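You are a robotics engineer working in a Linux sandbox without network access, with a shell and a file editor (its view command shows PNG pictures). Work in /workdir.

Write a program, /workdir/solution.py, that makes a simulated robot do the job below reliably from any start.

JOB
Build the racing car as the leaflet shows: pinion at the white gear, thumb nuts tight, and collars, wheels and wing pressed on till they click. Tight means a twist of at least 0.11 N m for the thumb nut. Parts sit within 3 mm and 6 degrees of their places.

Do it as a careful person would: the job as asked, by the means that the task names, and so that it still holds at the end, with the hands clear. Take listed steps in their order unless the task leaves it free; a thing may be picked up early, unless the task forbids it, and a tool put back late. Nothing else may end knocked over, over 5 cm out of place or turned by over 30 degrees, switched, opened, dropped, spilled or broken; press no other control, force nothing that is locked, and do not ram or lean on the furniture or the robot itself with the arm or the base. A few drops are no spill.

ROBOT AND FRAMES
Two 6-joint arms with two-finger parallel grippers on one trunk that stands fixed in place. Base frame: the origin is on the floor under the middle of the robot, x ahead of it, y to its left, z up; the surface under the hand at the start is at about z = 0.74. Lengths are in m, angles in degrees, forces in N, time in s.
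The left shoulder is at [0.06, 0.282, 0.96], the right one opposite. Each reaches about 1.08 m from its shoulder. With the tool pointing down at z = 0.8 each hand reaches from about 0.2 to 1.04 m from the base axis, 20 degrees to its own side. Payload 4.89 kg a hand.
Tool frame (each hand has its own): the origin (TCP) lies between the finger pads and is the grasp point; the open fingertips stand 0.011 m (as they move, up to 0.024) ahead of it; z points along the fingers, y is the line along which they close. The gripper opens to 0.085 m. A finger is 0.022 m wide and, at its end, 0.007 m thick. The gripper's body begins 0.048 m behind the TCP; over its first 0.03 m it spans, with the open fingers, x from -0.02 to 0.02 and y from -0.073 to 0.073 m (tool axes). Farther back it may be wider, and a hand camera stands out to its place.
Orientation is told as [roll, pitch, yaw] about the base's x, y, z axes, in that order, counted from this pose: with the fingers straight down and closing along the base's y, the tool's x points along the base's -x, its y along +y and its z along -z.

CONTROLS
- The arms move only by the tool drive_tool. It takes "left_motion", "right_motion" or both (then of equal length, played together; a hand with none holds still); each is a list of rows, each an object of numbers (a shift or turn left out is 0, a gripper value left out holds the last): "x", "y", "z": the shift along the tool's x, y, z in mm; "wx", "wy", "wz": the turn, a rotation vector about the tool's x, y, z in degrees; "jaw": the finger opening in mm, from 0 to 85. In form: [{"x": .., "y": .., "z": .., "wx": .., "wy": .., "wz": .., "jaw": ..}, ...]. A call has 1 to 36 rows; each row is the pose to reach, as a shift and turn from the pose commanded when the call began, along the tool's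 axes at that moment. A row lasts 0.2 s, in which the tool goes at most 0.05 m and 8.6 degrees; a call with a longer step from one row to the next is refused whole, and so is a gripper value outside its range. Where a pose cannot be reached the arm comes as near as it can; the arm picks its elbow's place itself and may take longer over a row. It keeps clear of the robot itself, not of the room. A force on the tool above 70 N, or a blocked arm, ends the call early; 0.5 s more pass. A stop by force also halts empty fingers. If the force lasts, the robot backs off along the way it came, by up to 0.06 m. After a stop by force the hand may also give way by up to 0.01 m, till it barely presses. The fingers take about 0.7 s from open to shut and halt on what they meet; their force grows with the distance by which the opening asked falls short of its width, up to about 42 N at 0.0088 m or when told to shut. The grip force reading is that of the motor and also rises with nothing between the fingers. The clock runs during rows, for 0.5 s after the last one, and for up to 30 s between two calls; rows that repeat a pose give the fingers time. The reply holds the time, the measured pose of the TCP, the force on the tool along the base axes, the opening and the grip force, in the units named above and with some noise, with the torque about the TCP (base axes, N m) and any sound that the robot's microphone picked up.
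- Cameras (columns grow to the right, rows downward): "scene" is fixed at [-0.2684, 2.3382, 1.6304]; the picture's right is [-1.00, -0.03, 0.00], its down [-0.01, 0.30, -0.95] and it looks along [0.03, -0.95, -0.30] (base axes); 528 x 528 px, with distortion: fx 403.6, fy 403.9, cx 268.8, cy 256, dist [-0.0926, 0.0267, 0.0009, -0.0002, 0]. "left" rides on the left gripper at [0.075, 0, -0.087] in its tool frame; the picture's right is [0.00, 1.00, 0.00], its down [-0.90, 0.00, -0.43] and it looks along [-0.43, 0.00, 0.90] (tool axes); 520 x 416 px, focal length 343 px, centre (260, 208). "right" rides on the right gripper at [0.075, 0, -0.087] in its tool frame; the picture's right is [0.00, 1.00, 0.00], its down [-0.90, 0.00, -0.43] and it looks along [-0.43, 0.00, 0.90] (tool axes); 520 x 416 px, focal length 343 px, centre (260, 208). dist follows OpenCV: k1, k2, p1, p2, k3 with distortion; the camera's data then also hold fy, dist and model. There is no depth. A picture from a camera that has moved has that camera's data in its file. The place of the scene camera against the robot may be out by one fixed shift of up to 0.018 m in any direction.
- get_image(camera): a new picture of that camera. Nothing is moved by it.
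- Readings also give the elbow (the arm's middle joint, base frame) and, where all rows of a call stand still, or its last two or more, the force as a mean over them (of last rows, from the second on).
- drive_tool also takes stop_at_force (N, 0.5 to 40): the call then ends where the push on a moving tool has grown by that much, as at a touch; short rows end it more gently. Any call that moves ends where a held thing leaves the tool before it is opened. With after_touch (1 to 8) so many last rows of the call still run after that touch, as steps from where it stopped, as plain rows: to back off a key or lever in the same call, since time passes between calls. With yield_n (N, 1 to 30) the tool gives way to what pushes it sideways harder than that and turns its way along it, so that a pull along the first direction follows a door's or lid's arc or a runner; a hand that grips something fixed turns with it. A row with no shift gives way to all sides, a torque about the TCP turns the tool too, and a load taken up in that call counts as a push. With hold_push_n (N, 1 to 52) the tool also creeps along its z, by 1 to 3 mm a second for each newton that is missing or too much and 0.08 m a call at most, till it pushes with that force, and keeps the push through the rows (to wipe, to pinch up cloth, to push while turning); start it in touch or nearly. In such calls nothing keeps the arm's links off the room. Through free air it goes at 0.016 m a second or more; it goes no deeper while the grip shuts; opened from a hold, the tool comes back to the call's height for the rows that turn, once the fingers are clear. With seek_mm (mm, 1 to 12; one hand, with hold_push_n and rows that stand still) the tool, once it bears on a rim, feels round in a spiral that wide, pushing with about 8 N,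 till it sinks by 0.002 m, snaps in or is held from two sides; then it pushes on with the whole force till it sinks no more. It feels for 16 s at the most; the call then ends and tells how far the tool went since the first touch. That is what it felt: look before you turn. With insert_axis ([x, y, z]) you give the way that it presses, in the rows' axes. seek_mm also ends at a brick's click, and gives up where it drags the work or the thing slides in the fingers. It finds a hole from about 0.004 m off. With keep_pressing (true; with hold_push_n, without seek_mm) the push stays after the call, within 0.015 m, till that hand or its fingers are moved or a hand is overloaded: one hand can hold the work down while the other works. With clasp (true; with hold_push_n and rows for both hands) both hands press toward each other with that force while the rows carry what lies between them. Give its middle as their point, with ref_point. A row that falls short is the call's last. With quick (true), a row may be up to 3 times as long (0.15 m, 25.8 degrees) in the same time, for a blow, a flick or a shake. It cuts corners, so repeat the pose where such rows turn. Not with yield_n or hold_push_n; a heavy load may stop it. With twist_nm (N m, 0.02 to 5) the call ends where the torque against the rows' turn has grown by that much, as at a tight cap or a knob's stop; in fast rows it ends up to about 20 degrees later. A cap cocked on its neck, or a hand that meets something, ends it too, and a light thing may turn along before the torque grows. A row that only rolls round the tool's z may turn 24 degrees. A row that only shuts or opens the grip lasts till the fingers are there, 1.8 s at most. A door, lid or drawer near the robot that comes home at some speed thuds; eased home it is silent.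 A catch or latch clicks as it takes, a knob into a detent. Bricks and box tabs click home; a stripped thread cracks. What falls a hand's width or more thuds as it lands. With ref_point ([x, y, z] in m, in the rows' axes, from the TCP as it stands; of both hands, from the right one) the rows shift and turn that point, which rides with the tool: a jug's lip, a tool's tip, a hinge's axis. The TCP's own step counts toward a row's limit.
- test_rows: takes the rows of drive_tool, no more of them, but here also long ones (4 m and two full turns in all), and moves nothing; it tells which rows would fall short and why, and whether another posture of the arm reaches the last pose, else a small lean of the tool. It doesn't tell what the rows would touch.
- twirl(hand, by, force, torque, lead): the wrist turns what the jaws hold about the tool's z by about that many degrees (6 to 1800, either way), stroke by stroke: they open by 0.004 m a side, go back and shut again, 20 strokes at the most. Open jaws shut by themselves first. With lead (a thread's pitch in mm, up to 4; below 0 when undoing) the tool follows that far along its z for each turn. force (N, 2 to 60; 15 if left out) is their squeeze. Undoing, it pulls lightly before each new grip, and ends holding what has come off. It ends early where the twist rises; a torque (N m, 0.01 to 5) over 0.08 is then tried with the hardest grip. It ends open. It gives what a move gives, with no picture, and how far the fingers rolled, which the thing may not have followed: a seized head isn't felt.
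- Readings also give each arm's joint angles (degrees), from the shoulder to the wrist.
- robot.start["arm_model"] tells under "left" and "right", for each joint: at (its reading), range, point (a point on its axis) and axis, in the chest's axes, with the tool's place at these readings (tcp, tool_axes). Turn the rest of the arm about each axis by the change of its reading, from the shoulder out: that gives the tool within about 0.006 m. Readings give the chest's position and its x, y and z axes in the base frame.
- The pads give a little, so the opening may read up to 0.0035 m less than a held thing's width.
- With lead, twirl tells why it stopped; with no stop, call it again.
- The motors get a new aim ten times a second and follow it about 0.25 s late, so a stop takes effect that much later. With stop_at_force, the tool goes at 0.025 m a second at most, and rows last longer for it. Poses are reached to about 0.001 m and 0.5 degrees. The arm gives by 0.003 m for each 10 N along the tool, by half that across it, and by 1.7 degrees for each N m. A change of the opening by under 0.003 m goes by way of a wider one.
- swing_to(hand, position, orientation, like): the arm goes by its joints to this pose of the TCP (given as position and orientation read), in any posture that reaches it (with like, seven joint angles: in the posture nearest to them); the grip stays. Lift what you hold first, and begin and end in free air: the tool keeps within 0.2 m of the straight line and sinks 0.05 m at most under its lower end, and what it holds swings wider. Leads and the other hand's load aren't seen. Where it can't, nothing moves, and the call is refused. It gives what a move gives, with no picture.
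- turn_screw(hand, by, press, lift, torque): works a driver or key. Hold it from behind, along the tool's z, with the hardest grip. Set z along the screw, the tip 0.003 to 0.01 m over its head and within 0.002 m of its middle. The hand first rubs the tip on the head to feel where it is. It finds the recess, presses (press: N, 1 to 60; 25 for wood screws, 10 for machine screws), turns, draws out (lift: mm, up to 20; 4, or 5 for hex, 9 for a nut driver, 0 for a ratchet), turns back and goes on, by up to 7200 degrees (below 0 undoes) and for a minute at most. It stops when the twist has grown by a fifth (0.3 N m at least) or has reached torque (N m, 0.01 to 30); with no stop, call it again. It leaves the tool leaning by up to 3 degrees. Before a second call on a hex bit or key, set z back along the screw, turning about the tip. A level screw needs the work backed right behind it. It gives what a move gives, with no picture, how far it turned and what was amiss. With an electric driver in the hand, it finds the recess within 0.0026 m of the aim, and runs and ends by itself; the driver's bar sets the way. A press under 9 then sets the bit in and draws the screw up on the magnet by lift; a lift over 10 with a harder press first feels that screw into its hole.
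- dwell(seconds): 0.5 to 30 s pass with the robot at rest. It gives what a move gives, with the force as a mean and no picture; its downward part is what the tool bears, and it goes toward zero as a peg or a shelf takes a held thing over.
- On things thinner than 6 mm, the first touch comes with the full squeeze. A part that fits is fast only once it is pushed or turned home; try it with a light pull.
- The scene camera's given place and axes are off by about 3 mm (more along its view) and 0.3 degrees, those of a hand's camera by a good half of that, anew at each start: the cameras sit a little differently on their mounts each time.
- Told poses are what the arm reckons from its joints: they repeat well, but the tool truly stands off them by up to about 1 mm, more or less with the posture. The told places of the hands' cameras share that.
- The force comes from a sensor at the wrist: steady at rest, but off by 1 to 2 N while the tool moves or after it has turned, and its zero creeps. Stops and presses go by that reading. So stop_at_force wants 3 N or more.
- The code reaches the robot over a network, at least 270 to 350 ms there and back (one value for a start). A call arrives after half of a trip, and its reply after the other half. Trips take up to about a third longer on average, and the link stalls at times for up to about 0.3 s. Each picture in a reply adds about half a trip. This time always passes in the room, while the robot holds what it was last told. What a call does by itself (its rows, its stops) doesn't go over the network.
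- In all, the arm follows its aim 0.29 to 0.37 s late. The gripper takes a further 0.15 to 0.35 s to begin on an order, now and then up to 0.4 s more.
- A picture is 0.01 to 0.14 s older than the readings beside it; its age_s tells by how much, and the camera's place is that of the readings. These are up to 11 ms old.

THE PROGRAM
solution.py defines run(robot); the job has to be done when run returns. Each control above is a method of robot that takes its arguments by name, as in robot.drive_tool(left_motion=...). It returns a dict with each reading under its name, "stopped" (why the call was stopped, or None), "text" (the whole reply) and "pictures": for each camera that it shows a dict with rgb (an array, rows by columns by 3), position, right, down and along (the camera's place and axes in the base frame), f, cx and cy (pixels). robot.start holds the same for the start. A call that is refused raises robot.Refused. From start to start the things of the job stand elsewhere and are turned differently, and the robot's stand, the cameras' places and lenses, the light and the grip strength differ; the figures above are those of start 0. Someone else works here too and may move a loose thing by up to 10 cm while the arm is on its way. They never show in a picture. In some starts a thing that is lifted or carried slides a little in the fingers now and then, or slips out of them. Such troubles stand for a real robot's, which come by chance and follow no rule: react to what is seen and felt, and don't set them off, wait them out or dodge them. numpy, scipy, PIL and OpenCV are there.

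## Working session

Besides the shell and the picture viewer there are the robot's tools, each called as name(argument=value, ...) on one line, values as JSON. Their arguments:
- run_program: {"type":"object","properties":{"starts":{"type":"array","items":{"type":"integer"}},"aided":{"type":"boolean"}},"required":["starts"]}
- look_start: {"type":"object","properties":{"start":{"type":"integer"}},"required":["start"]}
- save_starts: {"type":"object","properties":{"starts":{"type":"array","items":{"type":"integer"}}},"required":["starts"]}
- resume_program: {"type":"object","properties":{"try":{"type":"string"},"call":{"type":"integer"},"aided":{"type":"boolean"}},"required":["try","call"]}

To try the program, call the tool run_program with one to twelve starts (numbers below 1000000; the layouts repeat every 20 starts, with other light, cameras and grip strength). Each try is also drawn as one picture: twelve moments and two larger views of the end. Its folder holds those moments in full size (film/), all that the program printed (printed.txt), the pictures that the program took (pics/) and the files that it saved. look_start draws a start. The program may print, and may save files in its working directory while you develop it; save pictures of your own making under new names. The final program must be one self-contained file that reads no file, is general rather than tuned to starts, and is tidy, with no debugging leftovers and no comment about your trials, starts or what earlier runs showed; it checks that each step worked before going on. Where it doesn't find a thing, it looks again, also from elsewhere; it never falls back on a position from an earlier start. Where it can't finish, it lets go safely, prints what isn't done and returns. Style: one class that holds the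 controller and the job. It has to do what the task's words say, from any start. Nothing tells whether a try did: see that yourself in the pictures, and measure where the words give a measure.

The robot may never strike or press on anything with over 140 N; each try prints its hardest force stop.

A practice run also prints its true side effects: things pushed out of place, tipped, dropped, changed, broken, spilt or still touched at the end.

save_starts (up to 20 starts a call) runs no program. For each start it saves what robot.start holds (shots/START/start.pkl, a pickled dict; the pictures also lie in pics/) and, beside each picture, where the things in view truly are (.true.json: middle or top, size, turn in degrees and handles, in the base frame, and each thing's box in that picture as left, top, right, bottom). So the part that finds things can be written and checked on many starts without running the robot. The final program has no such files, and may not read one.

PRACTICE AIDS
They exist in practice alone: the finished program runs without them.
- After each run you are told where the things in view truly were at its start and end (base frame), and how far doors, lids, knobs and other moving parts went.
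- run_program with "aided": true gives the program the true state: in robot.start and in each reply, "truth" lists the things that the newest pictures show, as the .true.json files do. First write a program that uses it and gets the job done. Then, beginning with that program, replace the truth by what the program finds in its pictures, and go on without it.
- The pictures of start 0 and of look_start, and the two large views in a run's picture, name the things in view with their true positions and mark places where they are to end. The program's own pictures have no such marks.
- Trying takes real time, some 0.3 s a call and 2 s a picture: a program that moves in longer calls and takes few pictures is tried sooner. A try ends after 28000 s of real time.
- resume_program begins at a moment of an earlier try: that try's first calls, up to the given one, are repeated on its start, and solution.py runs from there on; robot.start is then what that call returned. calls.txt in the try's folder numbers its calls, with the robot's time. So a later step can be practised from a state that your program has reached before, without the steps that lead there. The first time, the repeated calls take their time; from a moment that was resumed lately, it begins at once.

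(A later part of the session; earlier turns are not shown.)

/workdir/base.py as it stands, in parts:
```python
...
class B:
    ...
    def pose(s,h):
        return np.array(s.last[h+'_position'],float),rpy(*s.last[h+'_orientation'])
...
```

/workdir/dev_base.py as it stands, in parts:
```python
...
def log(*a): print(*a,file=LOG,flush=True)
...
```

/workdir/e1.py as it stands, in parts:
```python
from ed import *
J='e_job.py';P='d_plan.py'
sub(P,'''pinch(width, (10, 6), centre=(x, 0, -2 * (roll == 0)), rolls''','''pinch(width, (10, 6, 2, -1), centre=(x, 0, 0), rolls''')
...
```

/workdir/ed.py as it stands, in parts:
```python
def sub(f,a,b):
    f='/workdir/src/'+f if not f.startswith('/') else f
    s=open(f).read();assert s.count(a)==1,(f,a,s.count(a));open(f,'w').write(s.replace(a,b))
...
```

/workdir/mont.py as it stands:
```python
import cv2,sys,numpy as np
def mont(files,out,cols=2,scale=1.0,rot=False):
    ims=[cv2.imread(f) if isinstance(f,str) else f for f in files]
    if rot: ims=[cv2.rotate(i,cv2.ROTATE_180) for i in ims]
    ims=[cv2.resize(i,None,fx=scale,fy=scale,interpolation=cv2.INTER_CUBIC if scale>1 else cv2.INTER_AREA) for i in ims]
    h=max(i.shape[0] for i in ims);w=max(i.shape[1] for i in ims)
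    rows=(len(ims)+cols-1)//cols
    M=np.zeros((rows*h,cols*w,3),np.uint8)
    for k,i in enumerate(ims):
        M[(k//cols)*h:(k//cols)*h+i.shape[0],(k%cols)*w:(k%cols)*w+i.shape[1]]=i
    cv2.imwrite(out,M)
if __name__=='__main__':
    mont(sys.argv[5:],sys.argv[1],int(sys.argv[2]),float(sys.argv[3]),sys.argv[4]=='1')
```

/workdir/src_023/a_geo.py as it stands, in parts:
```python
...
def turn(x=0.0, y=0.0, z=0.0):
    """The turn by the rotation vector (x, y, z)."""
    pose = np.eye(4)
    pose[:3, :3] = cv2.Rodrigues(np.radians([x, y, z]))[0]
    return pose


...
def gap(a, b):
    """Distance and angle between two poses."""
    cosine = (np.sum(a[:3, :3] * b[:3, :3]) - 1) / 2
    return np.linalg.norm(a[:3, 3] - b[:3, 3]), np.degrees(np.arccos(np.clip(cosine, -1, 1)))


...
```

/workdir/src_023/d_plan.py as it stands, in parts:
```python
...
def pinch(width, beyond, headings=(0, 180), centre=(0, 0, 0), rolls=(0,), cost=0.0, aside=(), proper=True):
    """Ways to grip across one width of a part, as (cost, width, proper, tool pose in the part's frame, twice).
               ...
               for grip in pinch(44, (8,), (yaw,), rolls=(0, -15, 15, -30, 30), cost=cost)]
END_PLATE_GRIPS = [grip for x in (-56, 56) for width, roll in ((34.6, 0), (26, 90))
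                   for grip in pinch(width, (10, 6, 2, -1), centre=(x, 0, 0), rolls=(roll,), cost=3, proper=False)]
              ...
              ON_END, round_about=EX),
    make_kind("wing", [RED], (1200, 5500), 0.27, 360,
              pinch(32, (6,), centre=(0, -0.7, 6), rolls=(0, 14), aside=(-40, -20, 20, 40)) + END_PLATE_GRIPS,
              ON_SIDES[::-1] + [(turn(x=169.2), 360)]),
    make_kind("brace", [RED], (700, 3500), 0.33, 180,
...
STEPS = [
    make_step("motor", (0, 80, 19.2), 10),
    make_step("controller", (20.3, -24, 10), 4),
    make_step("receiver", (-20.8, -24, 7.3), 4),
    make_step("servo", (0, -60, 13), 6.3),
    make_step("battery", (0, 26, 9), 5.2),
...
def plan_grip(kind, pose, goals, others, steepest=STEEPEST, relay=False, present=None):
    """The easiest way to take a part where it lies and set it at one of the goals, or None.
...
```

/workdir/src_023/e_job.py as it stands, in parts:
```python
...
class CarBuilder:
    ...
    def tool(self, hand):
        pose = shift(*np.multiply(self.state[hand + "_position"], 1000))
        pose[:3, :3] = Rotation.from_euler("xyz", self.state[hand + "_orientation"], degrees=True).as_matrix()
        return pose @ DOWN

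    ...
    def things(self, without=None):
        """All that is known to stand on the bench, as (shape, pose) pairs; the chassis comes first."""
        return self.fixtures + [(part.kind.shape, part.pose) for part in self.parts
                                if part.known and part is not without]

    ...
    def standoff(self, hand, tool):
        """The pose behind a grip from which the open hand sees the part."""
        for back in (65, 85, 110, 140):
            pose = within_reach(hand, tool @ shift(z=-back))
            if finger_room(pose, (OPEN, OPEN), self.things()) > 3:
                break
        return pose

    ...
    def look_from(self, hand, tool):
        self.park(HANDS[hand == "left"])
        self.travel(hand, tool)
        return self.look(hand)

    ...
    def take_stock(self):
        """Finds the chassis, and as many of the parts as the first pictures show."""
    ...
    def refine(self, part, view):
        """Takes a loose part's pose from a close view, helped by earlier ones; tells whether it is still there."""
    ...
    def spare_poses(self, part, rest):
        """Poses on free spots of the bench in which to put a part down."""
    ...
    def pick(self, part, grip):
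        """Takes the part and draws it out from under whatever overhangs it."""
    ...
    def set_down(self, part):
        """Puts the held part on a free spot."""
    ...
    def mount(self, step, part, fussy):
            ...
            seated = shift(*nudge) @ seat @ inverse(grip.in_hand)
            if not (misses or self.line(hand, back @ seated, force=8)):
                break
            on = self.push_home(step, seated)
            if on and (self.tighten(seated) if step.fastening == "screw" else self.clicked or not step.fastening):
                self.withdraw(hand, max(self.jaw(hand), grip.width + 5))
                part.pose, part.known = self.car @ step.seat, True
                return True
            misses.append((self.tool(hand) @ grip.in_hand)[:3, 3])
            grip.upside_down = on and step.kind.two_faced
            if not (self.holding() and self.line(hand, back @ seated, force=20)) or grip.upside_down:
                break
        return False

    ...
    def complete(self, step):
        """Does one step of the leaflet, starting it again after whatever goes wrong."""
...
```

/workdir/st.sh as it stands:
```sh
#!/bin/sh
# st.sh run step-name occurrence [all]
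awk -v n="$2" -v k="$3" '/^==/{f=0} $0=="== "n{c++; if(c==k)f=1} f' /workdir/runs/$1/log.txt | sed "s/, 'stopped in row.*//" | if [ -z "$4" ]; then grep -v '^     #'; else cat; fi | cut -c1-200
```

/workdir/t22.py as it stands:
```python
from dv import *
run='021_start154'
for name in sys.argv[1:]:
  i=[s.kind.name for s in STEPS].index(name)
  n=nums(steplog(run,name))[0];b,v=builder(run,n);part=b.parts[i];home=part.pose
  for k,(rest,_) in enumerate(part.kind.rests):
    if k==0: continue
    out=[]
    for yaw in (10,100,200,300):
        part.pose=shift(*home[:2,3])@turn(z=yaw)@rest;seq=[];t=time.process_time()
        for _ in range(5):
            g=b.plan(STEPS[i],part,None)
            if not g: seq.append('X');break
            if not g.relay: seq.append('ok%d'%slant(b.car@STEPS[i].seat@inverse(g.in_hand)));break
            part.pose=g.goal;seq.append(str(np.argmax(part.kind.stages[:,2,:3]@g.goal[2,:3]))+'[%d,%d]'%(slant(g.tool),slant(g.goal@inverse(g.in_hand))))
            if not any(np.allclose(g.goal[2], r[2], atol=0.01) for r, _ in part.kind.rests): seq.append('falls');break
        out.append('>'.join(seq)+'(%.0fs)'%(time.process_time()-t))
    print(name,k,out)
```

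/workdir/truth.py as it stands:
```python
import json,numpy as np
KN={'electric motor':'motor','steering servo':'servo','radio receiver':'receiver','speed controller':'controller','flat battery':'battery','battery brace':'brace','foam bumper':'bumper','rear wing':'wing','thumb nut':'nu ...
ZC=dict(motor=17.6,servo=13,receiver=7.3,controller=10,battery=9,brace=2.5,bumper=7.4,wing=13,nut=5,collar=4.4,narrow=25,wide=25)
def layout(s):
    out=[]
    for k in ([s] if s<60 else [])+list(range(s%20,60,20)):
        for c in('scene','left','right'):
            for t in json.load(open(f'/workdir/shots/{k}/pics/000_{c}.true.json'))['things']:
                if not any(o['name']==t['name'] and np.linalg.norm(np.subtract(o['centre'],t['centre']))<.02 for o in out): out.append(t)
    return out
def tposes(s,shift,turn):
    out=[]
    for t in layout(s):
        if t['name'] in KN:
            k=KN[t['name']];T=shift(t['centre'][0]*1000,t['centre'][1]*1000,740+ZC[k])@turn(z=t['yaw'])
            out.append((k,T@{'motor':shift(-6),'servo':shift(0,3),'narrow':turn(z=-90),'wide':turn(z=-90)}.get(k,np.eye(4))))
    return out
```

```bash
cd /workdir && for s in 174 176 177 180 181 182 183 184 187; do echo $s; ./st.sh 023_start$s wing 1 all | sed -n '/push at/,/pushed/p' | cut -c1-170; done
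```

```text
174
   push at [ 0.8 -0.2 -0. ] true-est [-0.1  0.3  9.7] yaw -90.0/-89.9 tilt 1
     #357 t=1181.8 drive l 3 [8] p=[  0.5 128.1  90.5] F=[-0.3 -0.3  0.4] w=32.0 
     #358 t=1184.0 drive l 16 [3.5999999999999996] p=[  0.4 128.   88.4] F=[-0.3  0.4  0.6] w=32.0 {'stopped': 'touch row 7 '
     #359 t=1187.6 drive l 14 [6] p=[  1.2 128.7  83.9] F=[ 0.  -0.3  2.9] w=32.0 {'stopped': 'touch row 14'
     #360 t=1190.0 drive l 8 [6] p=[  1.4 128.3  83.9] F=[-1.  -0.1  2.8] w=32.0 {'stopped': 'touch row 8 '
   pushed False off [0.6 0.3 5.8]
   push at [ 0.3 -0.1 -0.2] true-est [-1.2 -0.1  0.6] yaw -90.0/-90.4 tilt 1
     #363 t=1193.8 drive l 2 [8] p=[  0.5 128.4  90.4] F=[ 0.  -0.1  0. ] w=32.0 
     #364 t=1196.1 drive l 16 [3.5999999999999996] p=[ -0.5 127.9  88.4] F=[-0.3 -0.1  1.4] w=32.0 {'stopped': 'touch row 7 '
     #365 t=1199.3 drive l 14 [6] p=[ -0.3 128.5  84.7] F=[-1.1  0.2  2.3] w=32.0 {'stopped': 'touch row 12'
     #366 t=1201.9 drive l 9 [6] p=[ -0.1 128.1  83.3] F=[-0.2  0.4  2.9] w=32.0 {'stopped': 'touch row 9 '
     #367 t=1204.4 drive l 8 [6] p=[ -0.  128.8  79.8] F=[2.9 0.  5.5] w=32.0 
     #368 t=1206.3 drive l 5 [12] p=[ -1.3 125.1  73.8] F=[-3.3  0.5  1. ] w=32.0 
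     #369 t=1208.5 drive l 6 [12] p=[  0.6 125.8  74.4] F=[-9.7  1.  -1.3] w=32.0 
     #370 t=1210.4 drive l 5 [12] p=[  0.1 127.3  75. ] F=[-10.5  -1.2  -2.1] w=32.0 
     #371 t=1211.9 drive l 3 [12] p=[ -0.6 131.9  78.2] F=[-0.3 -1.3  2.5] w=32.0 
   pushed True off [-0.9  3.8  0.3]
   push at [ 0.3  0.  -0.4] true-est [-1.1 -1.2  1.1] yaw -90.0/-90.0 tilt 0
     #374 t=1215.9 drive l 2 [8] p=[  0.5 127.8  90.6] F=[-0.4  0.1  0.1] w=32.0 
     #375 t=1218.5 drive l 17 [3.5999999999999996] p=[  0.6 128.4  88.5] F=[-0.3 -0.2  2.1] w=32.0 {'stopped': 'touch row 9 '
     #376 t=1222.0 drive l 14 [6] p=[  0.5 129.   83.6] F=[ 0.1 -0.1  2.9] w=32.0 {'stopped': 'touch row 14'
     #377 t=1224.6 drive l 8 [6] p=[  0.5 130.   79.7] F=[1.9 0.  4.4] w=32.0 
     #378 t=1226.5 drive l 5 [12] p=[  0.4 128.4  76.4] F=[3.  0.8 4.8] w=32.0 
     #379 t=1227.8 drive l 2 [12] p=[  1.3 126.4  73.6] F=[-4.9 -1.2  0.7] w=32.0 
     #380 t=1229.9 drive l 6 [12] p=[  0.5 127.1  74.1] F=[-8.8 -0.4 -0.6] w=32.0 
     #381 t=1231.7 drive l 4 [12] p=[ -0.6 132.6  77.3] F=[-0.2  0.1  2.3] w=32.0 
   pushed True off [-1.   4.5 -0.5]
   push at [ 0.2 -0.  -0.2] true-est [-1.1 -0.9  0.6] yaw -90.0/-90.1 tilt 0
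     #384 t=1235.6 drive l 2 [8] p=[  0.8 128.1  90.7] F=[0.1 0.  0.5] w=32.0 
     #385 t=1238.3 drive l 17 [3.5999999999999996] p=[ -0.2 128.   88.5] F=[-0.5 -0.1  0.9] w=32.0 {'stopped': 'touch row 9 '
     #386 t=1241.3 drive l 14 [6] p=[ -0.3 128.   85.4] F=[-0.4 -0.4  2.7] w=32.0 {'stopped': 'touch row 11'
     #387 t=1244.2 drive l 10 [6] p=[ -0.  129.1  80.5] F=[ 2.6 -0.1  5.5] w=32.0 
     #388 t=1246.3 drive l 6 [12] p=[  0.4 124.8  73.9] F=[-4.1 -0.4  0.4] w=32.0 
     #389 t=1248.6 drive l 7 [12] p=[ -0.3 125.2  74.3] F=[-9.3 -0.3 -0.9] w=32.0 
     #390 t=1250.6 drive l 5 [12] p=[  0.1 127.2  74.5] F=[-11.5  -0.1  -2. ] w=32.0 
     #391 t=1251.9 drive l 2 [12] p=[ -0.7 132.2  79. ] F=[ 0.1 -0.3  2.2] w=32.0 
   pushed True off [-1.   4.1  0.9]
   push at [ 0.2 -0.1 -0. ] true-est [-1.  -0.7  0.9] yaw -90.0/-90.1 tilt 0
     #394 t=1255.9 drive l 2 [8] p=[  0.9 128.1  91.3] F=[ 0.1 -0.1  0. ] w=32.0 
     #395 t=1258.3 drive l 17 [3.5999999999999996] p=[  0.2 128.1  88.3] F=[ 0.  -0.5  1.4] w=32.0 {'stopped': 'touch row 8 '
     #396 t=1261.8 drive l 13 [6] p=[  0.1 128.6  83.8] F=[-0.3  0.2  2.8] w=32.0 {'stopped': 'touch row 13'
     #397 t=1264.3 drive l 8 [6] p=[  0.2 129.5  80. ] F=[ 2.5 -0.4  5.5] w=32.0 
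     #398 t=1266.2 drive l 5 [12] p=[ -0.1 128.4  77.4] F=[ 3.1 -0.1  5. ] w=32.0 
     #399 t=1267.5 drive l 2 [12] p=[  0.1 126.4  73.3] F=[-3.   0.3  1.1] w=32.0 
     #400 t=1269.7 drive l 6 [12] p=[  0.3 126.2  74.9] F=[-7.2 -0.3 -1.2] w=32.0 
     #401 t=1271.4 drive l 4 [12] p=[  0.1 128.   74.4] F=[-9.7 -0.4 -0.5] w=32.0 
   pushed True off [-0.2 -0.  -3.8]
   push at [ 0.3  0.5 -0. ] true-est [-1.5 -0.   0.6] yaw -91.0/-90.5 tilt 1
     #404 t=1275.8 drive l 3 [8] p=[  0.6 128.   90.5] F=[ 0.2 -0.1  0.8] w=32.0 
     #405 t=1278.4 drive l 16 [3.5999999999999996] p=[  0.6 130.   87.1] F=[1.  0.6 0.5] w=32.0 {'stopped': 'touch row 9 '
     #406 t=1281.7 drive l 12 [6] p=[  0.3 129.9  78.6] F=[0.4 0.3 1.3] w=32.0 
     #407 t=1283.2 drive l 3 [12] p=[  0.4 129.9  77.7] F=[0.7 1.1 2.6] w=32.0 {'heard': 'snap'}
   pushed True off [ 0.1  1.3 -0.5]
176
   push at [ 0.7 -0.8  0.1] true-est [ 0.2  0.6 10.8] yaw -90.0/-90.3 tilt 0
     #332 t=1151.7 drive l 3 [8] p=[  0.5 127.3  90.6] F=[-0.4 -0.3 -0.1] w=31.9 
     #333 t=1154.3 drive l 16 [3.5999999999999996] p=[  0.7 128.   87.1] F=[ 0.8  0.5 -0.8] w=31.9 {'stopped': 'touch row 9 '
     #334 t=1157.8 drive l 12 [6] p=[  0.9 128.   79.7] F=[0.3 0.7 1.7] w=31.9 
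     #335 t=1159.6 drive l 4 [12] p=[  0.3 128.1  79. ] F=[-0.5  1.8  2.5] w=31.9 {'heard': 'snap'}
   pushed True off [-0.5  0.7  0.5]
177
   push at [ 0.1 -0.1  0.1] true-est [-0.4 -1.7 11.7] yaw -90.0/-90.1 tilt 0
     #333 t=1075.6 drive l 3 [8] p=[  0.4 128.3  90.3] F=[0.1 0.3 0. ] w=31.9 
     #334 t=1080.0 drive l 16 [3.5999999999999996] p=[  0.2 128.2  79.3] F=[0.5 0.  0.3] w=31.9 {'stopped': 'touch row 16'
     #335 t=1081.7 drive l 4 [12] p=[  0.2 128.6  78.5] F=[4.9 0.6 1.4] w=31.9 {'heard': 'snap'}
   pushed True off [-0.1  0.6  0.2]
180
   push at [-0.   0.6  0. ] true-est [ 0.2 -0.4 10.4] yaw -90.0/-90.0 tilt 0
     #320 t=1130.0 drive l 3 [8] p=[  0.6 125.4  88.9] F=[-0.3  0.7 -0.7] w=33.2 
     #321 t=1134.5 drive l 16 [3.5999999999999996] p=[  0.6 125.5  76.7] F=[ 0.9 -0.3 -0.1] w=33.2 {'stopped': 'touch row 16', 'heard': 'snap'
   pushed True off [0.2 0.4 0.2]
181
   push at [ 0.7  0.7 -0.1] true-est [-3.1  0.1  8.9] yaw -90.0/-90.2 tilt 0
     #324 t=1134.6 drive l 3 [8] p=[  1.4 124.6  89.8] F=[ 0.  -0.5  0.7] w=33.3 
     #325 t=1138.7 drive l 16 [3.5999999999999996] p=[  1.1 125.6  78.3] F=[0.4 0.7 1.7] w=33.3 {'heard': 'snap'}
   pushed True off [0.1 0.6 0.7]
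182
   push at [0.3 0.5 0.1] true-est [-2.  -0.9 10. ] yaw -90.0/-90.1 tilt 0
     #316 t=1087.2 drive l 3 [8] p=[  0.1 128.2  90.3] F=[-0.5  0.4  0. ] w=31.9 
     #317 t=1091.7 drive l 16 [3.5999999999999996] p=[  0.3 129.2  79.4] F=[ 0.9 -0.2  0.4] w=31.9 {'stopped': 'touch row 16'
     #318 t=1093.6 drive l 4 [12] p=[  0.1 129.2  78.1] F=[3.  0.2 1.4] w=31.9 {'heard': 'snap'}
   pushed True off [-0.1  0.5 -0.2]
183
   push at [0.6 0.5 0. ] true-est [-0.7  0.7 11.4] yaw -90.0/-90.2 tilt 0
     #307 t=1092.9 drive l 3 [8] p=[ -0.  128.9  89.8] F=[ 0.1 -0.1 -0.2] w=32.0 
     #308 t=1097.2 drive l 16 [3.5999999999999996] p=[  0.8 128.8  78.4] F=[-0.3  0.2  2.1] w=32.0 
     #309 t=1098.8 drive l 3 [12] p=[  0.7 129.   77.4] F=[ 3.5 -0.7  2.6] w=32.0 {'heard': 'snap'}
   pushed True off [ 0.1  0.4 -0.4]
184
   push at [ 0.5 -0.4 -0.1] true-est [ 2.   0.1 10.5] yaw -89.0/-90.2 tilt 1
     #326 t=1100.2 drive l 3 [8] p=[ -4.1 124.1  90.1] F=[-0.6 -0.1  0.2] w=33.2 
     #327 t=1104.6 drive l 17 [3.5999999999999996] p=[ -4.1 123.8  78.4] F=[-0.2 -0.2  1.8] w=33.2 
     #328 t=1106.3 drive l 4 [12] p=[ -4.3 124.5  77.4] F=[0.6 0.  2.7] w=33.2 {'heard': 'snap'}
   pushed True off [-0.2  0.5 -0.1]
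187
   push at [-0. -0.  0.] true-est [ 0.  -0.9  9.4] yaw -90.0/-90.0 tilt 0
     #337 t=1147.0 drive l 3 [8] p=[ -0.5 125.1  90.7] F=[ 0.  -0.3 -0.6] w=33.3 
     #338 t=1149.6 drive l 17 [3.5999999999999996] p=[  0.2 124.8  85.8] F=[ 1.1 -0.5  0.2] w=33.3 {'stopped': 'touch row 9 '
     #339 t=1152.8 drive l 11 [6] p=[ -0.1 124.4  78.2] F=[-0.4  0.5  0.4] w=33.3 
     #340 t=1154.5 drive l 4 [12] p=[ -0.3 125.1  77. ] F=[-0.2  3.7  2.1] w=33.3 {'heard': 'snap'}
   pushed True off [-0.   0.7 -0.6]
```

```bash
cd /workdir && for r in runs/01[4-9]_* runs/02[013]_*; do b=$(basename $r); [ -f $r/log.txt ] && echo "$b $(./st.sh $b wing 1 all | awk '/grip (left|right)/{printf "[slant %s] ", $8} /push at/{match($0,/tilt [0-9]+/); printf "%s ", substr($0,RSTART+5,RLENGTH-5)} /pushed/{printf "%s; ", substr($2,1,1)} ') $(./st.sh $b wing 1 all | grep -A1 'push at' | grep -o 'w=[0-9.]*' | head -1)"; done
```

```text
014_start123 [slant 0] 1 F; 0 F; 0 F; 1 F; 0 F; 0 F; 0 F; 0 F; 0 F; 1 F; 0 F; 0 F; 1 F; 0 F; [slant 0] 0 T;  w=31.9
014_start124 [slant 20] 0 F; 1 T;  w=33.1
014_start125 [slant 0] 1 F; 1 T;  w=32.0
014_start127  
014_start128 [slant 14] 0 T;  w=33.2
014_start129 [slant 0] 0 F; 0 F; 0 F; 0 F; 0 F; 0 T;  w=32.0
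014_start130 [slant 0] 0 T;  w=32.0
014_start131  
014_start132  
014_start133 [slant 0] 0 T;  w=32.0
014_start138 [slant 0] 0 F; 0 F; 0 F; 0 F; 0 F; 0 T;  w=32.0
014_start139 [slant 0] 0 F; 1 F; 0 F; 0 F; 0 F; 0 F; 0 F; 0 F; 0 F; 0 F; 0 T;  w=32.0
015_start123  
015_start125  
015_start128  
016_start123  
017_start128  
018_start140 [slant 14] 0 T;  w=33.3
018_start141 [slant 14] 0 T;  w=33.3
018_start142 [slant 0] 0 T;  w=31.9
018_start146 [slant 0] 1 T;  w=32.0
018_start147 [slant 14] 0 T;  w=33.3
018_start151 [slant 0] 1 T;  w=32.1
018_start152 [slant 0] 0 T;  w=32.0
018_start154 [slant 0]  
018_start156 [slant 0] 0 T;  w=32.0
018_start157 [slant 0] 0 T;  w=32.0
019_start151  
020_start140  
021_start154 [slant 0] 0 T;  w=32.0
021_start163 [slant 0] 0 T;  w=32.0
021_start164 [slant 20] 1 T;  w=33.3
021_start165 [slant 0] 0 T;  w=32.0
021_start168 [slant 14] 0 T;  w=33.1
021_start169 [slant 0] 0 T;  w=32.0
021_start170 [slant 0] 0 T;  w=32.1
021_start173 [slant 0] 0 T;  w=31.9
021_start175 [slant 0] 1 T;  w=32.0
021_start178 [slant 0] 0 T;  w=31.9
023_start174 [slant 0] 1 F; 1 T; 0 T; 0 T; 0 T; 1 T;  w=32.0
023_start176 [slant 0] 0 T;  w=31.9
023_start177 [slant 0] 0 T;  w=31.9
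023_start180 [slant 14] 0 T;  w=33.2
023_start181 [slant 14] 0 T;  w=33.3
023_start182 [slant 0] 0 T;  w=31.9
023_start183 [slant 0] 0 T;  w=32.0
023_start184 [slant 20] 1 T;  w=33.2
023_start185 [slant 0] 10 T; 10 T; 10 T; 10 T; 11 T; 10 T; 11 T; 11 T; 11 T; 11 T; 12 T; 12 T; 12 T; 13 T; [slant 0] 0 T;  w=31.2
023_start187 [slant 14] 0 T;  w=33.3
```

```bash
cd /workdir && cat > e2.py <<'EOF'
from ed import *
sub('d_plan.py','''END_PLATE_GRIPS = [''','''BLADE_GRIPS = [grip for width, roll, cost in ((33.2, 14, 0), (32, 0, 3.5))
               for grip in pinch(width, (6,), centre=(0, -0.7, 6), rolls=(roll,), cost=cost, aside=(-40, -20, 20, 40))]
END_PLATE_GRIPS = [''')
sub('d_plan.py','''0.27, 360,
              pinch(32, (6,), centre=(0, -0.7, 6), rolls=(0, 14), aside=(-40, -20, 20, 40)) + END_PLATE_GRIPS,
''','''0.27, 360, BLADE_GRIPS + END_PLATE_GRIPS,
''')
sub('e_job.py','''misses.append((self.tool(hand) @ grip.in_hand)[:3, 3])''','''misses.append(((seated if on else self.tool(hand)) @ grip.in_hand)[:3, 3])''')
EOF
python e2.py
cat > dev_flip.py <<'EOF'

class Flip(Dev):
    def call(self,c,**a):
        if self.state['time_s']>2000: raise RuntimeError('cap')
        super().call(c,**a)
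    def tumble(self,part,rest):
        for _ in range(2):
            g=plan_grip(part.kind,part.pose,self.spare_poses(part,rest),self.things(part)+self.chocks,relay=True)
            if not g: log('   no tumble');return False
            if _==0: self.refine(part,self.look_from(g.hand,self.standoff(g.hand,g.tool)))
        self.look_from(g.hand,self.standoff(g.hand,g.tool))
        if self.pick(part,g): self.set_down(part);return True
    def build(self):
        self.take_stock();rng=np.random.default_rng(int(self.car[0,3]*100))
        for i in (4,5,6,8,9,15):
            st=STEPS[i];seat=self.car@st.seat
            part=min((p for p in self.parts if p.kind is st.kind and p.known),key=lambda p:gap(p.pose,seat)[0])
            log('== tumble',st.kind.name)
            if i in (6,9): part.pose=part.pose@turn(x=180)
            elif i!=15:
                n=0
                for rest,_ in st.kind.rests[1:2+int(rng.integers(2))]:
                    if not self.tumble(part,rest): break
                    n+=1
                print('tumbled',st.kind.name,n)
            if not self.complete(st): break
def run(robot):
    try: Flip(robot).build()
    except Exception: print(traceback.format_exc()[-500:])
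ATTEMPTS=9
EOF
./mk.sh dev_base.py dev_flip.py && timeout 500 python t22.py 2>&1 | tail -30
```

```text
(no output)
```

```bash
cd /workdir && cat t22.py; cat dv.py | head -70
```

```text
from dv import *
run='021_start154'
for name in sys.argv[1:]:
  i=[s.kind.name for s in STEPS].index(name)
  n=nums(steplog(run,name))[0];b,v=builder(run,n);part=b.parts[i];home=part.pose
  for k,(rest,_) in enumerate(part.kind.rests):
    if k==0: continue
    out=[]
    for yaw in (10,100,200,300):
        part.pose=shift(*home[:2,3])@turn(z=yaw)@rest;seq=[];t=time.process_time()
        for _ in range(5):
            g=b.plan(STEPS[i],part,None)
            if not g: seq.append('X');break
            if not g.relay: seq.append('ok%d'%slant(b.car@STEPS[i].seat@inverse(g.in_hand)));break
            part.pose=g.goal;seq.append(str(np.argmax(part.kind.stages[:,2,:3]@g.goal[2,:3]))+'[%d,%d]'%(slant(g.tool),slant(g.goal@inverse(g.in_hand))))
            if not any(np.allclose(g.goal[2], r[2], atol=0.01) for r, _ in part.kind.rests): seq.append('falls');break
        out.append('>'.join(seq)+'(%.0fs)'%(time.process_time()-t))
    print(name,k,out)
import os
os.environ.setdefault('OMP_NUM_THREADS','1');os.environ.setdefault('OPENBLAS_NUM_THREADS','1')
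import glob,pickle,time,sys
for f in sorted(glob.glob('/workdir/src/[a-y]_*.py')): exec(compile(open(f).read(),f,'exec'))
cv2.setNumThreads(1)
from mont import mont
from truth import KN,ZC,layout
np.set_printoptions(suppress=True,precision=2,linewidth=160)
CARS=[(726,-40),(676,-90),(626,10),(626,-40),(776,-90),(726,10),(726,110),(726,10),(726,-40),(626,-90),(626,-40),(676,-40),(726,10),(626,60),(626,-40),(726,60),(626,-90),(626,60),(676,-40),(676,60)]
def tcar(s): return shift(*CARS[s%20],PLATE_Z)@turn(z=-90)
def dtool(d,h):
    T=np.eye(4);T[:3,:3]=Rotation.from_euler('xyz',d[h+'_orientation'],degrees=True).as_matrix()@np.diag([-1.,1,-1]);T[:3,3]=np.array(d[h+'_position'])*1000;return T
def rundir(s): return f'/workdir/runs/00{7 if s<10 else 8}_start{s}'
def tpose(t):
    k=KN[t['name']];T=shift(t['centre'][0]*1000,t['centre'][1]*1000,740+ZC[k])@turn(z=t['yaw'])
    return k,T@{'motor':shift(-6),'servo':shift(0,3),'narrow':turn(z=-90),'wide':turn(z=-90)}.get(k,np.eye(4))
def tparts(s):
    out=layout(s%20)
    for f in glob.glob(rundir(s%20)+'/p_s0*.pkl'):
        for t in pickle.load(open(f,'rb'))['truth']:
            if not any(o['name']==t['name'] and np.linalg.norm(np.subtract(o['centre'],t['centre']))<.02 for o in out): out.append(t)
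    return [tpose(t) for t in out if t['name'] in KN]
def survey_views(s):
    r=rundir(s);st=pickle.load(open(r+'/start.pkl','rb'));views=[]
    for h in HANDS:
        ps=[(d['pic'],d['rd']) for d in (pickle.load(open(f'{r}/p_s{k}{h}.pkl','rb')) for k in range(3))]+[(st['pictures'][h],st)]
        white=bench_white([p for p,_ in ps]);mount=find_mount([p for p,_ in ps[:3]])
        for p,rd in ps:
            v=make_view(p,dtool(rd,h),mount,85,white);v.rgb=p['rgb'];views.append(v)
    return views
def overlay(v,things,sc=1,others=(),cropto=None,pad=15,gamma=.75,mask=False):
    rgb=getattr(v,'rgb',None)
    if rgb is None: rgb=np.clip(v.tone*170,0,255).astype(np.uint8)
    im=(255*(rgb[:,:,::-1]/255.)**gamma).astype(np.uint8)
    if mask: im[v.free==0,2]=120
    im=cv2.resize(im,None,fx=sc,fy=sc,interpolation=cv2.INTER_CUBIC)
    for sh,T in things:
        i,o,_=visible_edges(v,sh,T,[x for x in list(things)+list(others) if x[1] is not T])
        if not len(i): continue
        off,w,_=match_edges(v,sh,T,i,2);uv=project(v,apply(T,sh.edge[i]))[0]
        for p,oo,ww in zip((uv+.5)*sc-.5,off,w):
            cv2.circle(im,tuple((p*16).astype(int)),10,(0,255,0) if abs(oo)<.8 and ww>.3 else (0,0,255) if ww>.3 else (255,255,0),-1,cv2.LINE_AA,4)
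    if cropto is not None:
        uv=project(v,apply(cropto[1],cropto[0].corners))[0];c=(uv.min(0)+uv.max(0))/2*sc;w=int(min(400,np.ptp(uv,axis=0).max()+2*pad)*sc)
        im=cv2.resize(cv2.getRectSubPix(im,(w,w),(float(np.clip(c[0],0,519*sc)),float(np.clip(c[1],0,415*sc)))),(320,320),interpolation=cv2.INTER_AREA)
    return im
def loadv(f):
    d=pickle.load(open(f,'rb'));mount,white=d['cameras'].get(d['hand']) or pickle.load(open(max(glob.glob(os.path.dirname(f)+'/v*.pkl')),'rb'))['cameras'][d['hand']]
    v=make_view(d['pic'],d['tool'],mount,d['jaw'],white);v.rgb=d['pic']['rgb'];v.d=d
    return v
LEAFLET=LEAFLETS
def thingsof(d,skip=None):
    return [(s,d['car']) for s in (CHASSIS,STAND,LEAFLETS)]+[(SHAPES[k],P) for k,P,kn,st in d['parts'] if kn and k!=skip]
def photos(r,after,n=99):
    import re
    t=open(r+'/log.txt').read();return [f'{r}/v{int(x):03d}.pkl' for x in re.findall(r'#(\d+) photo',t[t.index(after):])][:n]
import re
def builder(r,n):
    r='/workdir/runs/'+r;v=loadv(f'{r}/v{n:03d}.pkl');d=v.d;b=CarBuilder(SimpleNamespace(start={}));b.car=d['car'];b.cameras=d['cameras']
    b.fixtures=[(s,b.car) for s in (CHASSIS,STAND,LEAFLETS)];b.chocks=[(CHOCK,P) for P in d['chocks']]
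    b.parts=[SimpleNamespace(kind=KINDS[k],pose=P,known=kn,views=[],step=None if st is None else STEPS[st]) for k,P,kn,st in d['parts']]
    for f in sorted(glob.glob(r+'/v*.pkl'))[:8]:
        e=pickle.load(open(f,'rb'));m,w=d['cameras'][e['hand']];b.overview.append(make_view(e['pic'],e['tool'],m,e['jaw'],w))
    return b,v
def steplog(r,name,k=0):
    t=open(f'/workdir/runs/{r}/log.txt').read();return [x for x in t.split('== ') if x.startswith(name)][k]
def refine_n(r,name,k=0):
    t=steplog(r,name,k);return [int(x) for x in re.findall(r'#(\d+) photo \w+\n   refine',t[t.index('found'):])]
def search_views(r,name,k=0):
    t=steplog(r,name,k);ns=[int(x) for x in re.findall(r'#(\d+) photo',t[:t.index('find_askew')])][-4:]
```

```bash
cd /workdir && timeout 500 python t22.py wing 2>&1 | tail -30
```

```text
wing 1 ['ok40(0s)', 'ok46(0s)', 'ok40(0s)', 'ok32(0s)']
wing 2 ['ok60(0s)', 'ok32(0s)', 'ok40(0s)', 'ok40(0s)']
wing 3 ['2[30,59]>ok40(2s)', '1[29,60]>ok32(0s)', '1[30,59]>ok32(0s)', '2[29,60]>ok32(1s)']
wing 4 ['2[45,44]>ok32(1s)', '1[60,30]>ok32(0s)', '1[45,44]>ok40(0s)', '2[60,30]>ok32(1s)']
wing 5 ['2[31,60]>ok32(1s)', '1[31,60]>ok32(0s)', '1[31,60]>ok32(0s)', '2[31,60]>ok32(1s)']
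```

run_program(starts=[188,189,190,191,192], aided=true)

```text
start 188: the program ran to its end; ended at 839 s after 272 calls; force stops 0; side effects: none; picture: runs/024_start188/film.png
truly, at the start (base frame, m): electric motor middle [0.729, 0.317, 0.758], turned -70.0 degrees; steering servo middle [0.919, 0.303, 0.755], turned 165.0 degrees; radio receiver middle [0.743, 0.112, 0.747], turned 27.0 degrees; speed controller middle [1.005, -0.326, 0.75], turned 0.0 degrees; flat battery middle [0.511, -0.196, 0.749], turned -50.0 degrees; battery brace middle [0.774, -0.348, 0.746], turned -179.0 degrees; foam bumper middle [0.647, 0.102, 0.748], turned -4.0 degrees; rear wing middle [0.835, 0.187, 0.753], turned -64.0 degrees; thumb nut middle [0.865, -0.204, 0.745], turned -123.0 degrees; post collar middle [0.625, 0.261, 0.744], turned -46.0 degrees; narrow foam wheel middle [0.546, 0.069, 0.765], turned 146.0 degrees; wide foam wheel middle [0.799, 0.084, 0.765], turned -177.0 degrees; thumb nut middle [0.91, -0.403, 0.745], turned 47.0 degrees; post collar middle [0.593, -0.226, 0.744], turned -148.0 degrees; narrow foam wheel middle [0.623, -0.151, 0.765], turned -20.0 degrees; wide foam wheel middle [0.848, -0.15, 0.765], turned 5.0 degrees
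truly, at the end (base frame, m): electric motor middle [0.729, 0.317, 0.758], turned -70.0 degrees; steering servo middle [0.919, 0.303, 0.755], turned 165.0 degrees; radio receiver middle [0.743, 0.112, 0.747], turned 27.0 degrees; speed controller middle [1.005, -0.326, 0.75], turned 0.0 degrees; flat battery middle [0.752, -0.04, 0.777], turned -90.0 degrees; battery brace middle [0.752, -0.04, 0.792], turned 90.0 degrees; foam bumper middle [0.603, -0.039, 0.775], turned 90.0 degrees; rear wing middle [0.835, 0.187, 0.753], turned -64.0 degrees; thumb nut middle [0.752, -0.095, 0.797], turned 125.0 degrees; narrow foam wheel middle [0.546, 0.069, 0.765], turned 146.0 degrees; wide foam wheel middle [0.799, 0.084, 0.765], turned -177.0 degrees; thumb nut middle [0.91, -0.403, 0.745], turned 47.0 degrees; post collar middle [0.715, -0.15, 0.744], turned 43.0 degrees; narrow foam wheel middle [0.623, -0.151, 0.765], turned -20.0 degrees; wide foam wheel middle [0.848, -0.15, 0.765], turned 5.0 degrees; chock middle [0.623, -0.151, 0.744], turned -110.0 degrees
tumbled battery 0
tumbled brace 0
nut ok relay DROP search
tumbled bumper 0
collar FAILED relay2 pick-failed gone search regrip relay jam search regrip relay regrip

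start 189: the program ran to its end; ended at 895 s after 282 calls; force stops 0; side effects: none; picture: runs/024_start189/film.png
truly, at the start (base frame, m): electric motor middle [0.462, 0.072, 0.758], turned 78.0 degrees; steering servo middle [0.686, 0.016, 0.755], turned -8.0 degrees; radio receiver middle [0.601, 0.183, 0.747], turned -164.0 degrees; speed controller middle [0.607, -0.351, 0.75], turned 178.0 degrees; flat battery middle [0.384, -0.155, 0.749], turned 128.0 degrees; battery brace middle [0.529, -0.471, 0.746], turned -21.0 degrees; foam bumper middle [0.589, 0.281, 0.748], turned -89.0 degrees; rear wing middle [0.744, 0.185, 0.753], turned -4.0 degrees; thumb nut middle [0.733, -0.307, 0.745], turned -170.0 degrees; narrow foam wheel middle [0.548, 0.067, 0.765], turned -179.0 degrees; wide foam wheel middle [0.702, 0.087, 0.765], turned -167.0 degrees; thumb nut middle [0.683, -0.27, 0.745], turned 51.0 degrees; narrow foam wheel middle [0.519, -0.235, 0.765], turned 22.0 degrees; wide foam wheel middle [0.672, -0.329, 0.765], turned 36.0 degrees; chock middle [0.64, 0.115, 0.744], turned -90.0 degrees; chock middle [0.702, 0.087, 0.744], turned -77.0 degrees
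truly, at the end (base frame, m): 
tumbled battery 0
tumbled brace 0
nut ok relay2
tumbled bumper 0
collar FAILED relay2 regrip relay DROP search regrip DROP search pick-failed gone search relay2

start 190: the program ran to its end; ended at 847 s after 256 calls; force stops 0; side effects: none; picture: runs/024_start190/film.png
truly, at the start (base frame, m): electric motor middle [0.607, 0.329, 0.758], turned -77.0 degrees; steering servo middle [0.449, 0.106, 0.755], turned 167.0 degrees; speed controller middle [0.354, -0.198, 0.75], turned 143.0 degrees; flat battery middle [0.816, -0.418, 0.749], turned 101.0 degrees; battery brace middle [0.65, -0.402, 0.746], turned 54.0 degrees; foam bumper middle [0.751, 0.293, 0.748], turned 156.0 degrees; rear wing middle [0.722, 0.175, 0.753], turned -100.0 degrees; thumb nut middle [0.567, -0.221, 0.745], turned 58.0 degrees; narrow foam wheel middle [0.599, 0.071, 0.765], turned 157.0 degrees; wide foam wheel middle [0.678, 0.067, 0.765], turned 159.0 degrees; thumb nut middle [0.753, -0.224, 0.745], turned -87.0 degrees; post collar middle [0.503, -0.348, 0.744], turned 66.0 degrees; narrow foam wheel middle [0.512, -0.203, 0.765], turned -4.0 degrees; wide foam wheel middle [0.584, -0.165, 0.765], turned -21.0 degrees; chock middle [0.512, -0.203, 0.744], turned -94.0 degrees; chock middle [0.584, -0.165, 0.744], turned -111.0 degrees
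truly, at the end (base frame, m): electric motor middle [0.607, 0.329, 0.758], turned -77.0 degrees; speed controller middle [0.354, -0.198, 0.75], turned 143.0 degrees; flat battery middle [0.652, -0.04, 0.777], turned -89.0 degrees; battery brace middle [0.652, -0.04, 0.792], turned -89.0 degrees; foam bumper middle [0.504, -0.04, 0.775], turned 90.0 degrees; rear wing middle [0.722, 0.175, 0.753], turned -100.0 degrees; thumb nut middle [0.465, -0.125, 0.749], turned 46.0 degrees; post collar middle [0.44, 0.028, 0.744], turned -100.0 degrees; narrow foam wheel middle [0.599, 0.071, 0.765], turned 157.0 degrees; wide foam wheel middle [0.678, 0.067, 0.765], turned 159.0 degrees; post collar middle [0.503, -0.348, 0.744], turned 66.0 degrees; narrow foam wheel middle [0.512, -0.203, 0.765], turned -4.0 degrees; wide foam wheel middle [0.584, -0.165, 0.765], turned -21.0 degrees; chock middle [0.64, 0.165, 0.744], turned -90.0 degrees; racing car chassis middle [0.626, -0.04, 0.792], turned -89.0 degrees; chock middle [0.584, -0.165, 0.744], turned -111.0 degrees
tumbled battery 0
tumbled brace 0
nut ok relay
tumbled bumper 0
collar FAILED relay regrip relay2 regrip relay regrip relay2

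start 191: the program ran to its end; ended at 793 s after 253 calls; force stops 0; side effects: none; picture: runs/024_start191/film.png
truly, at the start (base frame, m): electric motor middle [0.716, 0.09, 0.758], turned -163.0 degrees; steering servo middle [0.732, 0.254, 0.755], turned -75.0 degrees; radio receiver middle [0.873, 0.272, 0.747], turned 28.0 degrees; speed controller middle [0.593, -0.154, 0.75], turned 8.0 degrees; flat battery middle [0.769, -0.138, 0.749], turned -110.0 degrees; battery brace middle [0.694, -0.386, 0.746], turned -24.0 degrees; foam bumper middle [0.607, 0.232, 0.748], turned -110.0 degrees; rear wing middle [0.8, 0.278, 0.753], turned 105.0 degrees; thumb nut middle [0.664, -0.298, 0.745], turned -25.0 degrees; post collar middle [0.668, 0.326, 0.744], turned -67.0 degrees; narrow foam wheel middle [0.624, 0.109, 0.765], turned 166.0 degrees; wide foam wheel middle [0.753, 0.169, 0.765], turned 179.0 degrees; thumb nut middle [0.848, -0.349, 0.745], turned -151.0 degrees; post collar middle [0.506, -0.219, 0.744], turned 163.0 degrees; narrow foam wheel middle [0.576, -0.257, 0.765], turned -10.0 degrees; wide foam wheel middle [0.676, -0.192, 0.765], turned -4.0 degrees
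truly, at the end (base frame, m): electric motor middle [0.716, 0.09, 0.758], turned -163.0 degrees; steering servo middle [0.732, 0.254, 0.755], turned -75.0 degrees; radio receiver middle [0.873, 0.272, 0.747], turned 28.0 degrees; speed controller middle [0.593, -0.154, 0.75], turned 8.0 degrees; flat battery middle [0.702, -0.04, 0.777], turned 90.0 degrees; foam bumper middle [0.553, -0.04, 0.775], turned 90.0 degrees; rear wing middle [0.8, 0.278, 0.753], turned 105.0 degrees; narrow foam wheel middle [0.624, 0.109, 0.765], turned 166.0 degrees; wide foam wheel middle [0.753, 0.169, 0.765], turned 179.0 degrees; thumb nut middle [0.848, -0.349, 0.745], turned -151.0 degrees; post collar middle [0.528, -0.13, 0.747], turned -9.0 degrees; narrow foam wheel middle [0.576, -0.257, 0.765], turned -10.0 degrees; wide foam wheel middle [0.676, -0.192, 0.765], turned -4.0 degrees; racing car chassis middle [0.676, -0.04, 0.792], turned -90.0 degrees; chock middle [0.576, -0.257, 0.744], turned -100.0 degrees; chock middle [0.676, -0.192, 0.744], turned -94.0 degrees
tumbled battery 0
tumbled brace 0
nut ok relay2 not-tight regrip relay2
tumbled bumper 0
collar FAILED relay2 DROP pick-failed relay pick-failed relay pick-failed relay pick-failed relay pick-failed relay pick-failed relay pick-failed relay pick-failed

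start 192: the program ran to its end; ended at 858 s after 269 calls; force stops 0; side effects: none; picture: runs/024_start192/film.png
truly, at the start (base frame, m): electric motor middle [0.68, 0.148, 0.758], turned -78.0 degrees; steering servo middle [0.857, 0.371, 0.755], turned 97.0 degrees; radio receiver middle [0.79, 0.3, 0.747], turned -13.0 degrees; speed controller middle [0.636, -0.253, 0.75], turned 72.0 degrees; flat battery middle [0.563, -0.025, 0.749], turned -91.0 degrees; battery brace middle [0.739, -0.162, 0.746], turned 92.0 degrees; foam bumper middle [0.506, 0.225, 0.748], turned 148.0 degrees; rear wing middle [0.863, 0.269, 0.753], turned -94.0 degrees; thumb nut middle [0.796, -0.199, 0.745], turned 38.0 degrees; post collar middle [0.612, 0.243, 0.744], turned -158.0 degrees; narrow foam wheel middle [0.67, 0.266, 0.765], turned -179.0 degrees; wide foam wheel middle [0.769, 0.122, 0.765], turned 148.0 degrees; thumb nut middle [0.877, -0.332, 0.745], turned -6.0 degrees; post collar middle [0.673, -0.393, 0.744], turned -15.0 degrees; narrow foam wheel middle [0.647, -0.102, 0.765], turned 13.0 degrees; wide foam wheel middle [0.828, -0.143, 0.765], turned 20.0 degrees
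truly, at the end (base frame, m): electric motor middle [0.681, 0.148, 0.758], turned -79.0 degrees; steering servo middle [0.857, 0.371, 0.755], turned 97.0 degrees; radio receiver middle [0.79, 0.3, 0.747], turned -13.0 degrees; flat battery middle [0.752, 0.011, 0.777], turned 90.0 degrees; battery brace middle [0.752, 0.01, 0.792], turned -90.0 degrees; foam bumper middle [0.603, 0.01, 0.775], turned 90.0 degrees; rear wing middle [0.855, 0.011, 0.823], turned -90.0 degrees; thumb nut middle [0.752, -0.045, 0.797], turned 46.0 degrees; narrow foam wheel middle [0.67, 0.266, 0.765], turned -179.0 degrees; wide foam wheel middle [0.769, 0.122, 0.765], turned 148.0 degrees; thumb nut middle [0.877, -0.332, 0.745], turned -6.0 degrees; post collar middle [0.673, -0.393, 0.744], turned -15.0 degrees; narrow foam wheel middle [0.647, -0.102, 0.765], turned 13.0 degrees; wide foam wheel middle [0.828, -0.143, 0.765], turned 20.0 degrees; racing car chassis middle [0.726, 0.01, 0.792], turned -90.0 degrees; racing car leaflet middle [0.997, 0.01, 0.873], turned -90.0 degrees
tumbled battery 0
tumbled brace 0
nut ok relay2 not-tight regrip relay2
tumbled bumper 0
collar ok relay regrip relay2
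```

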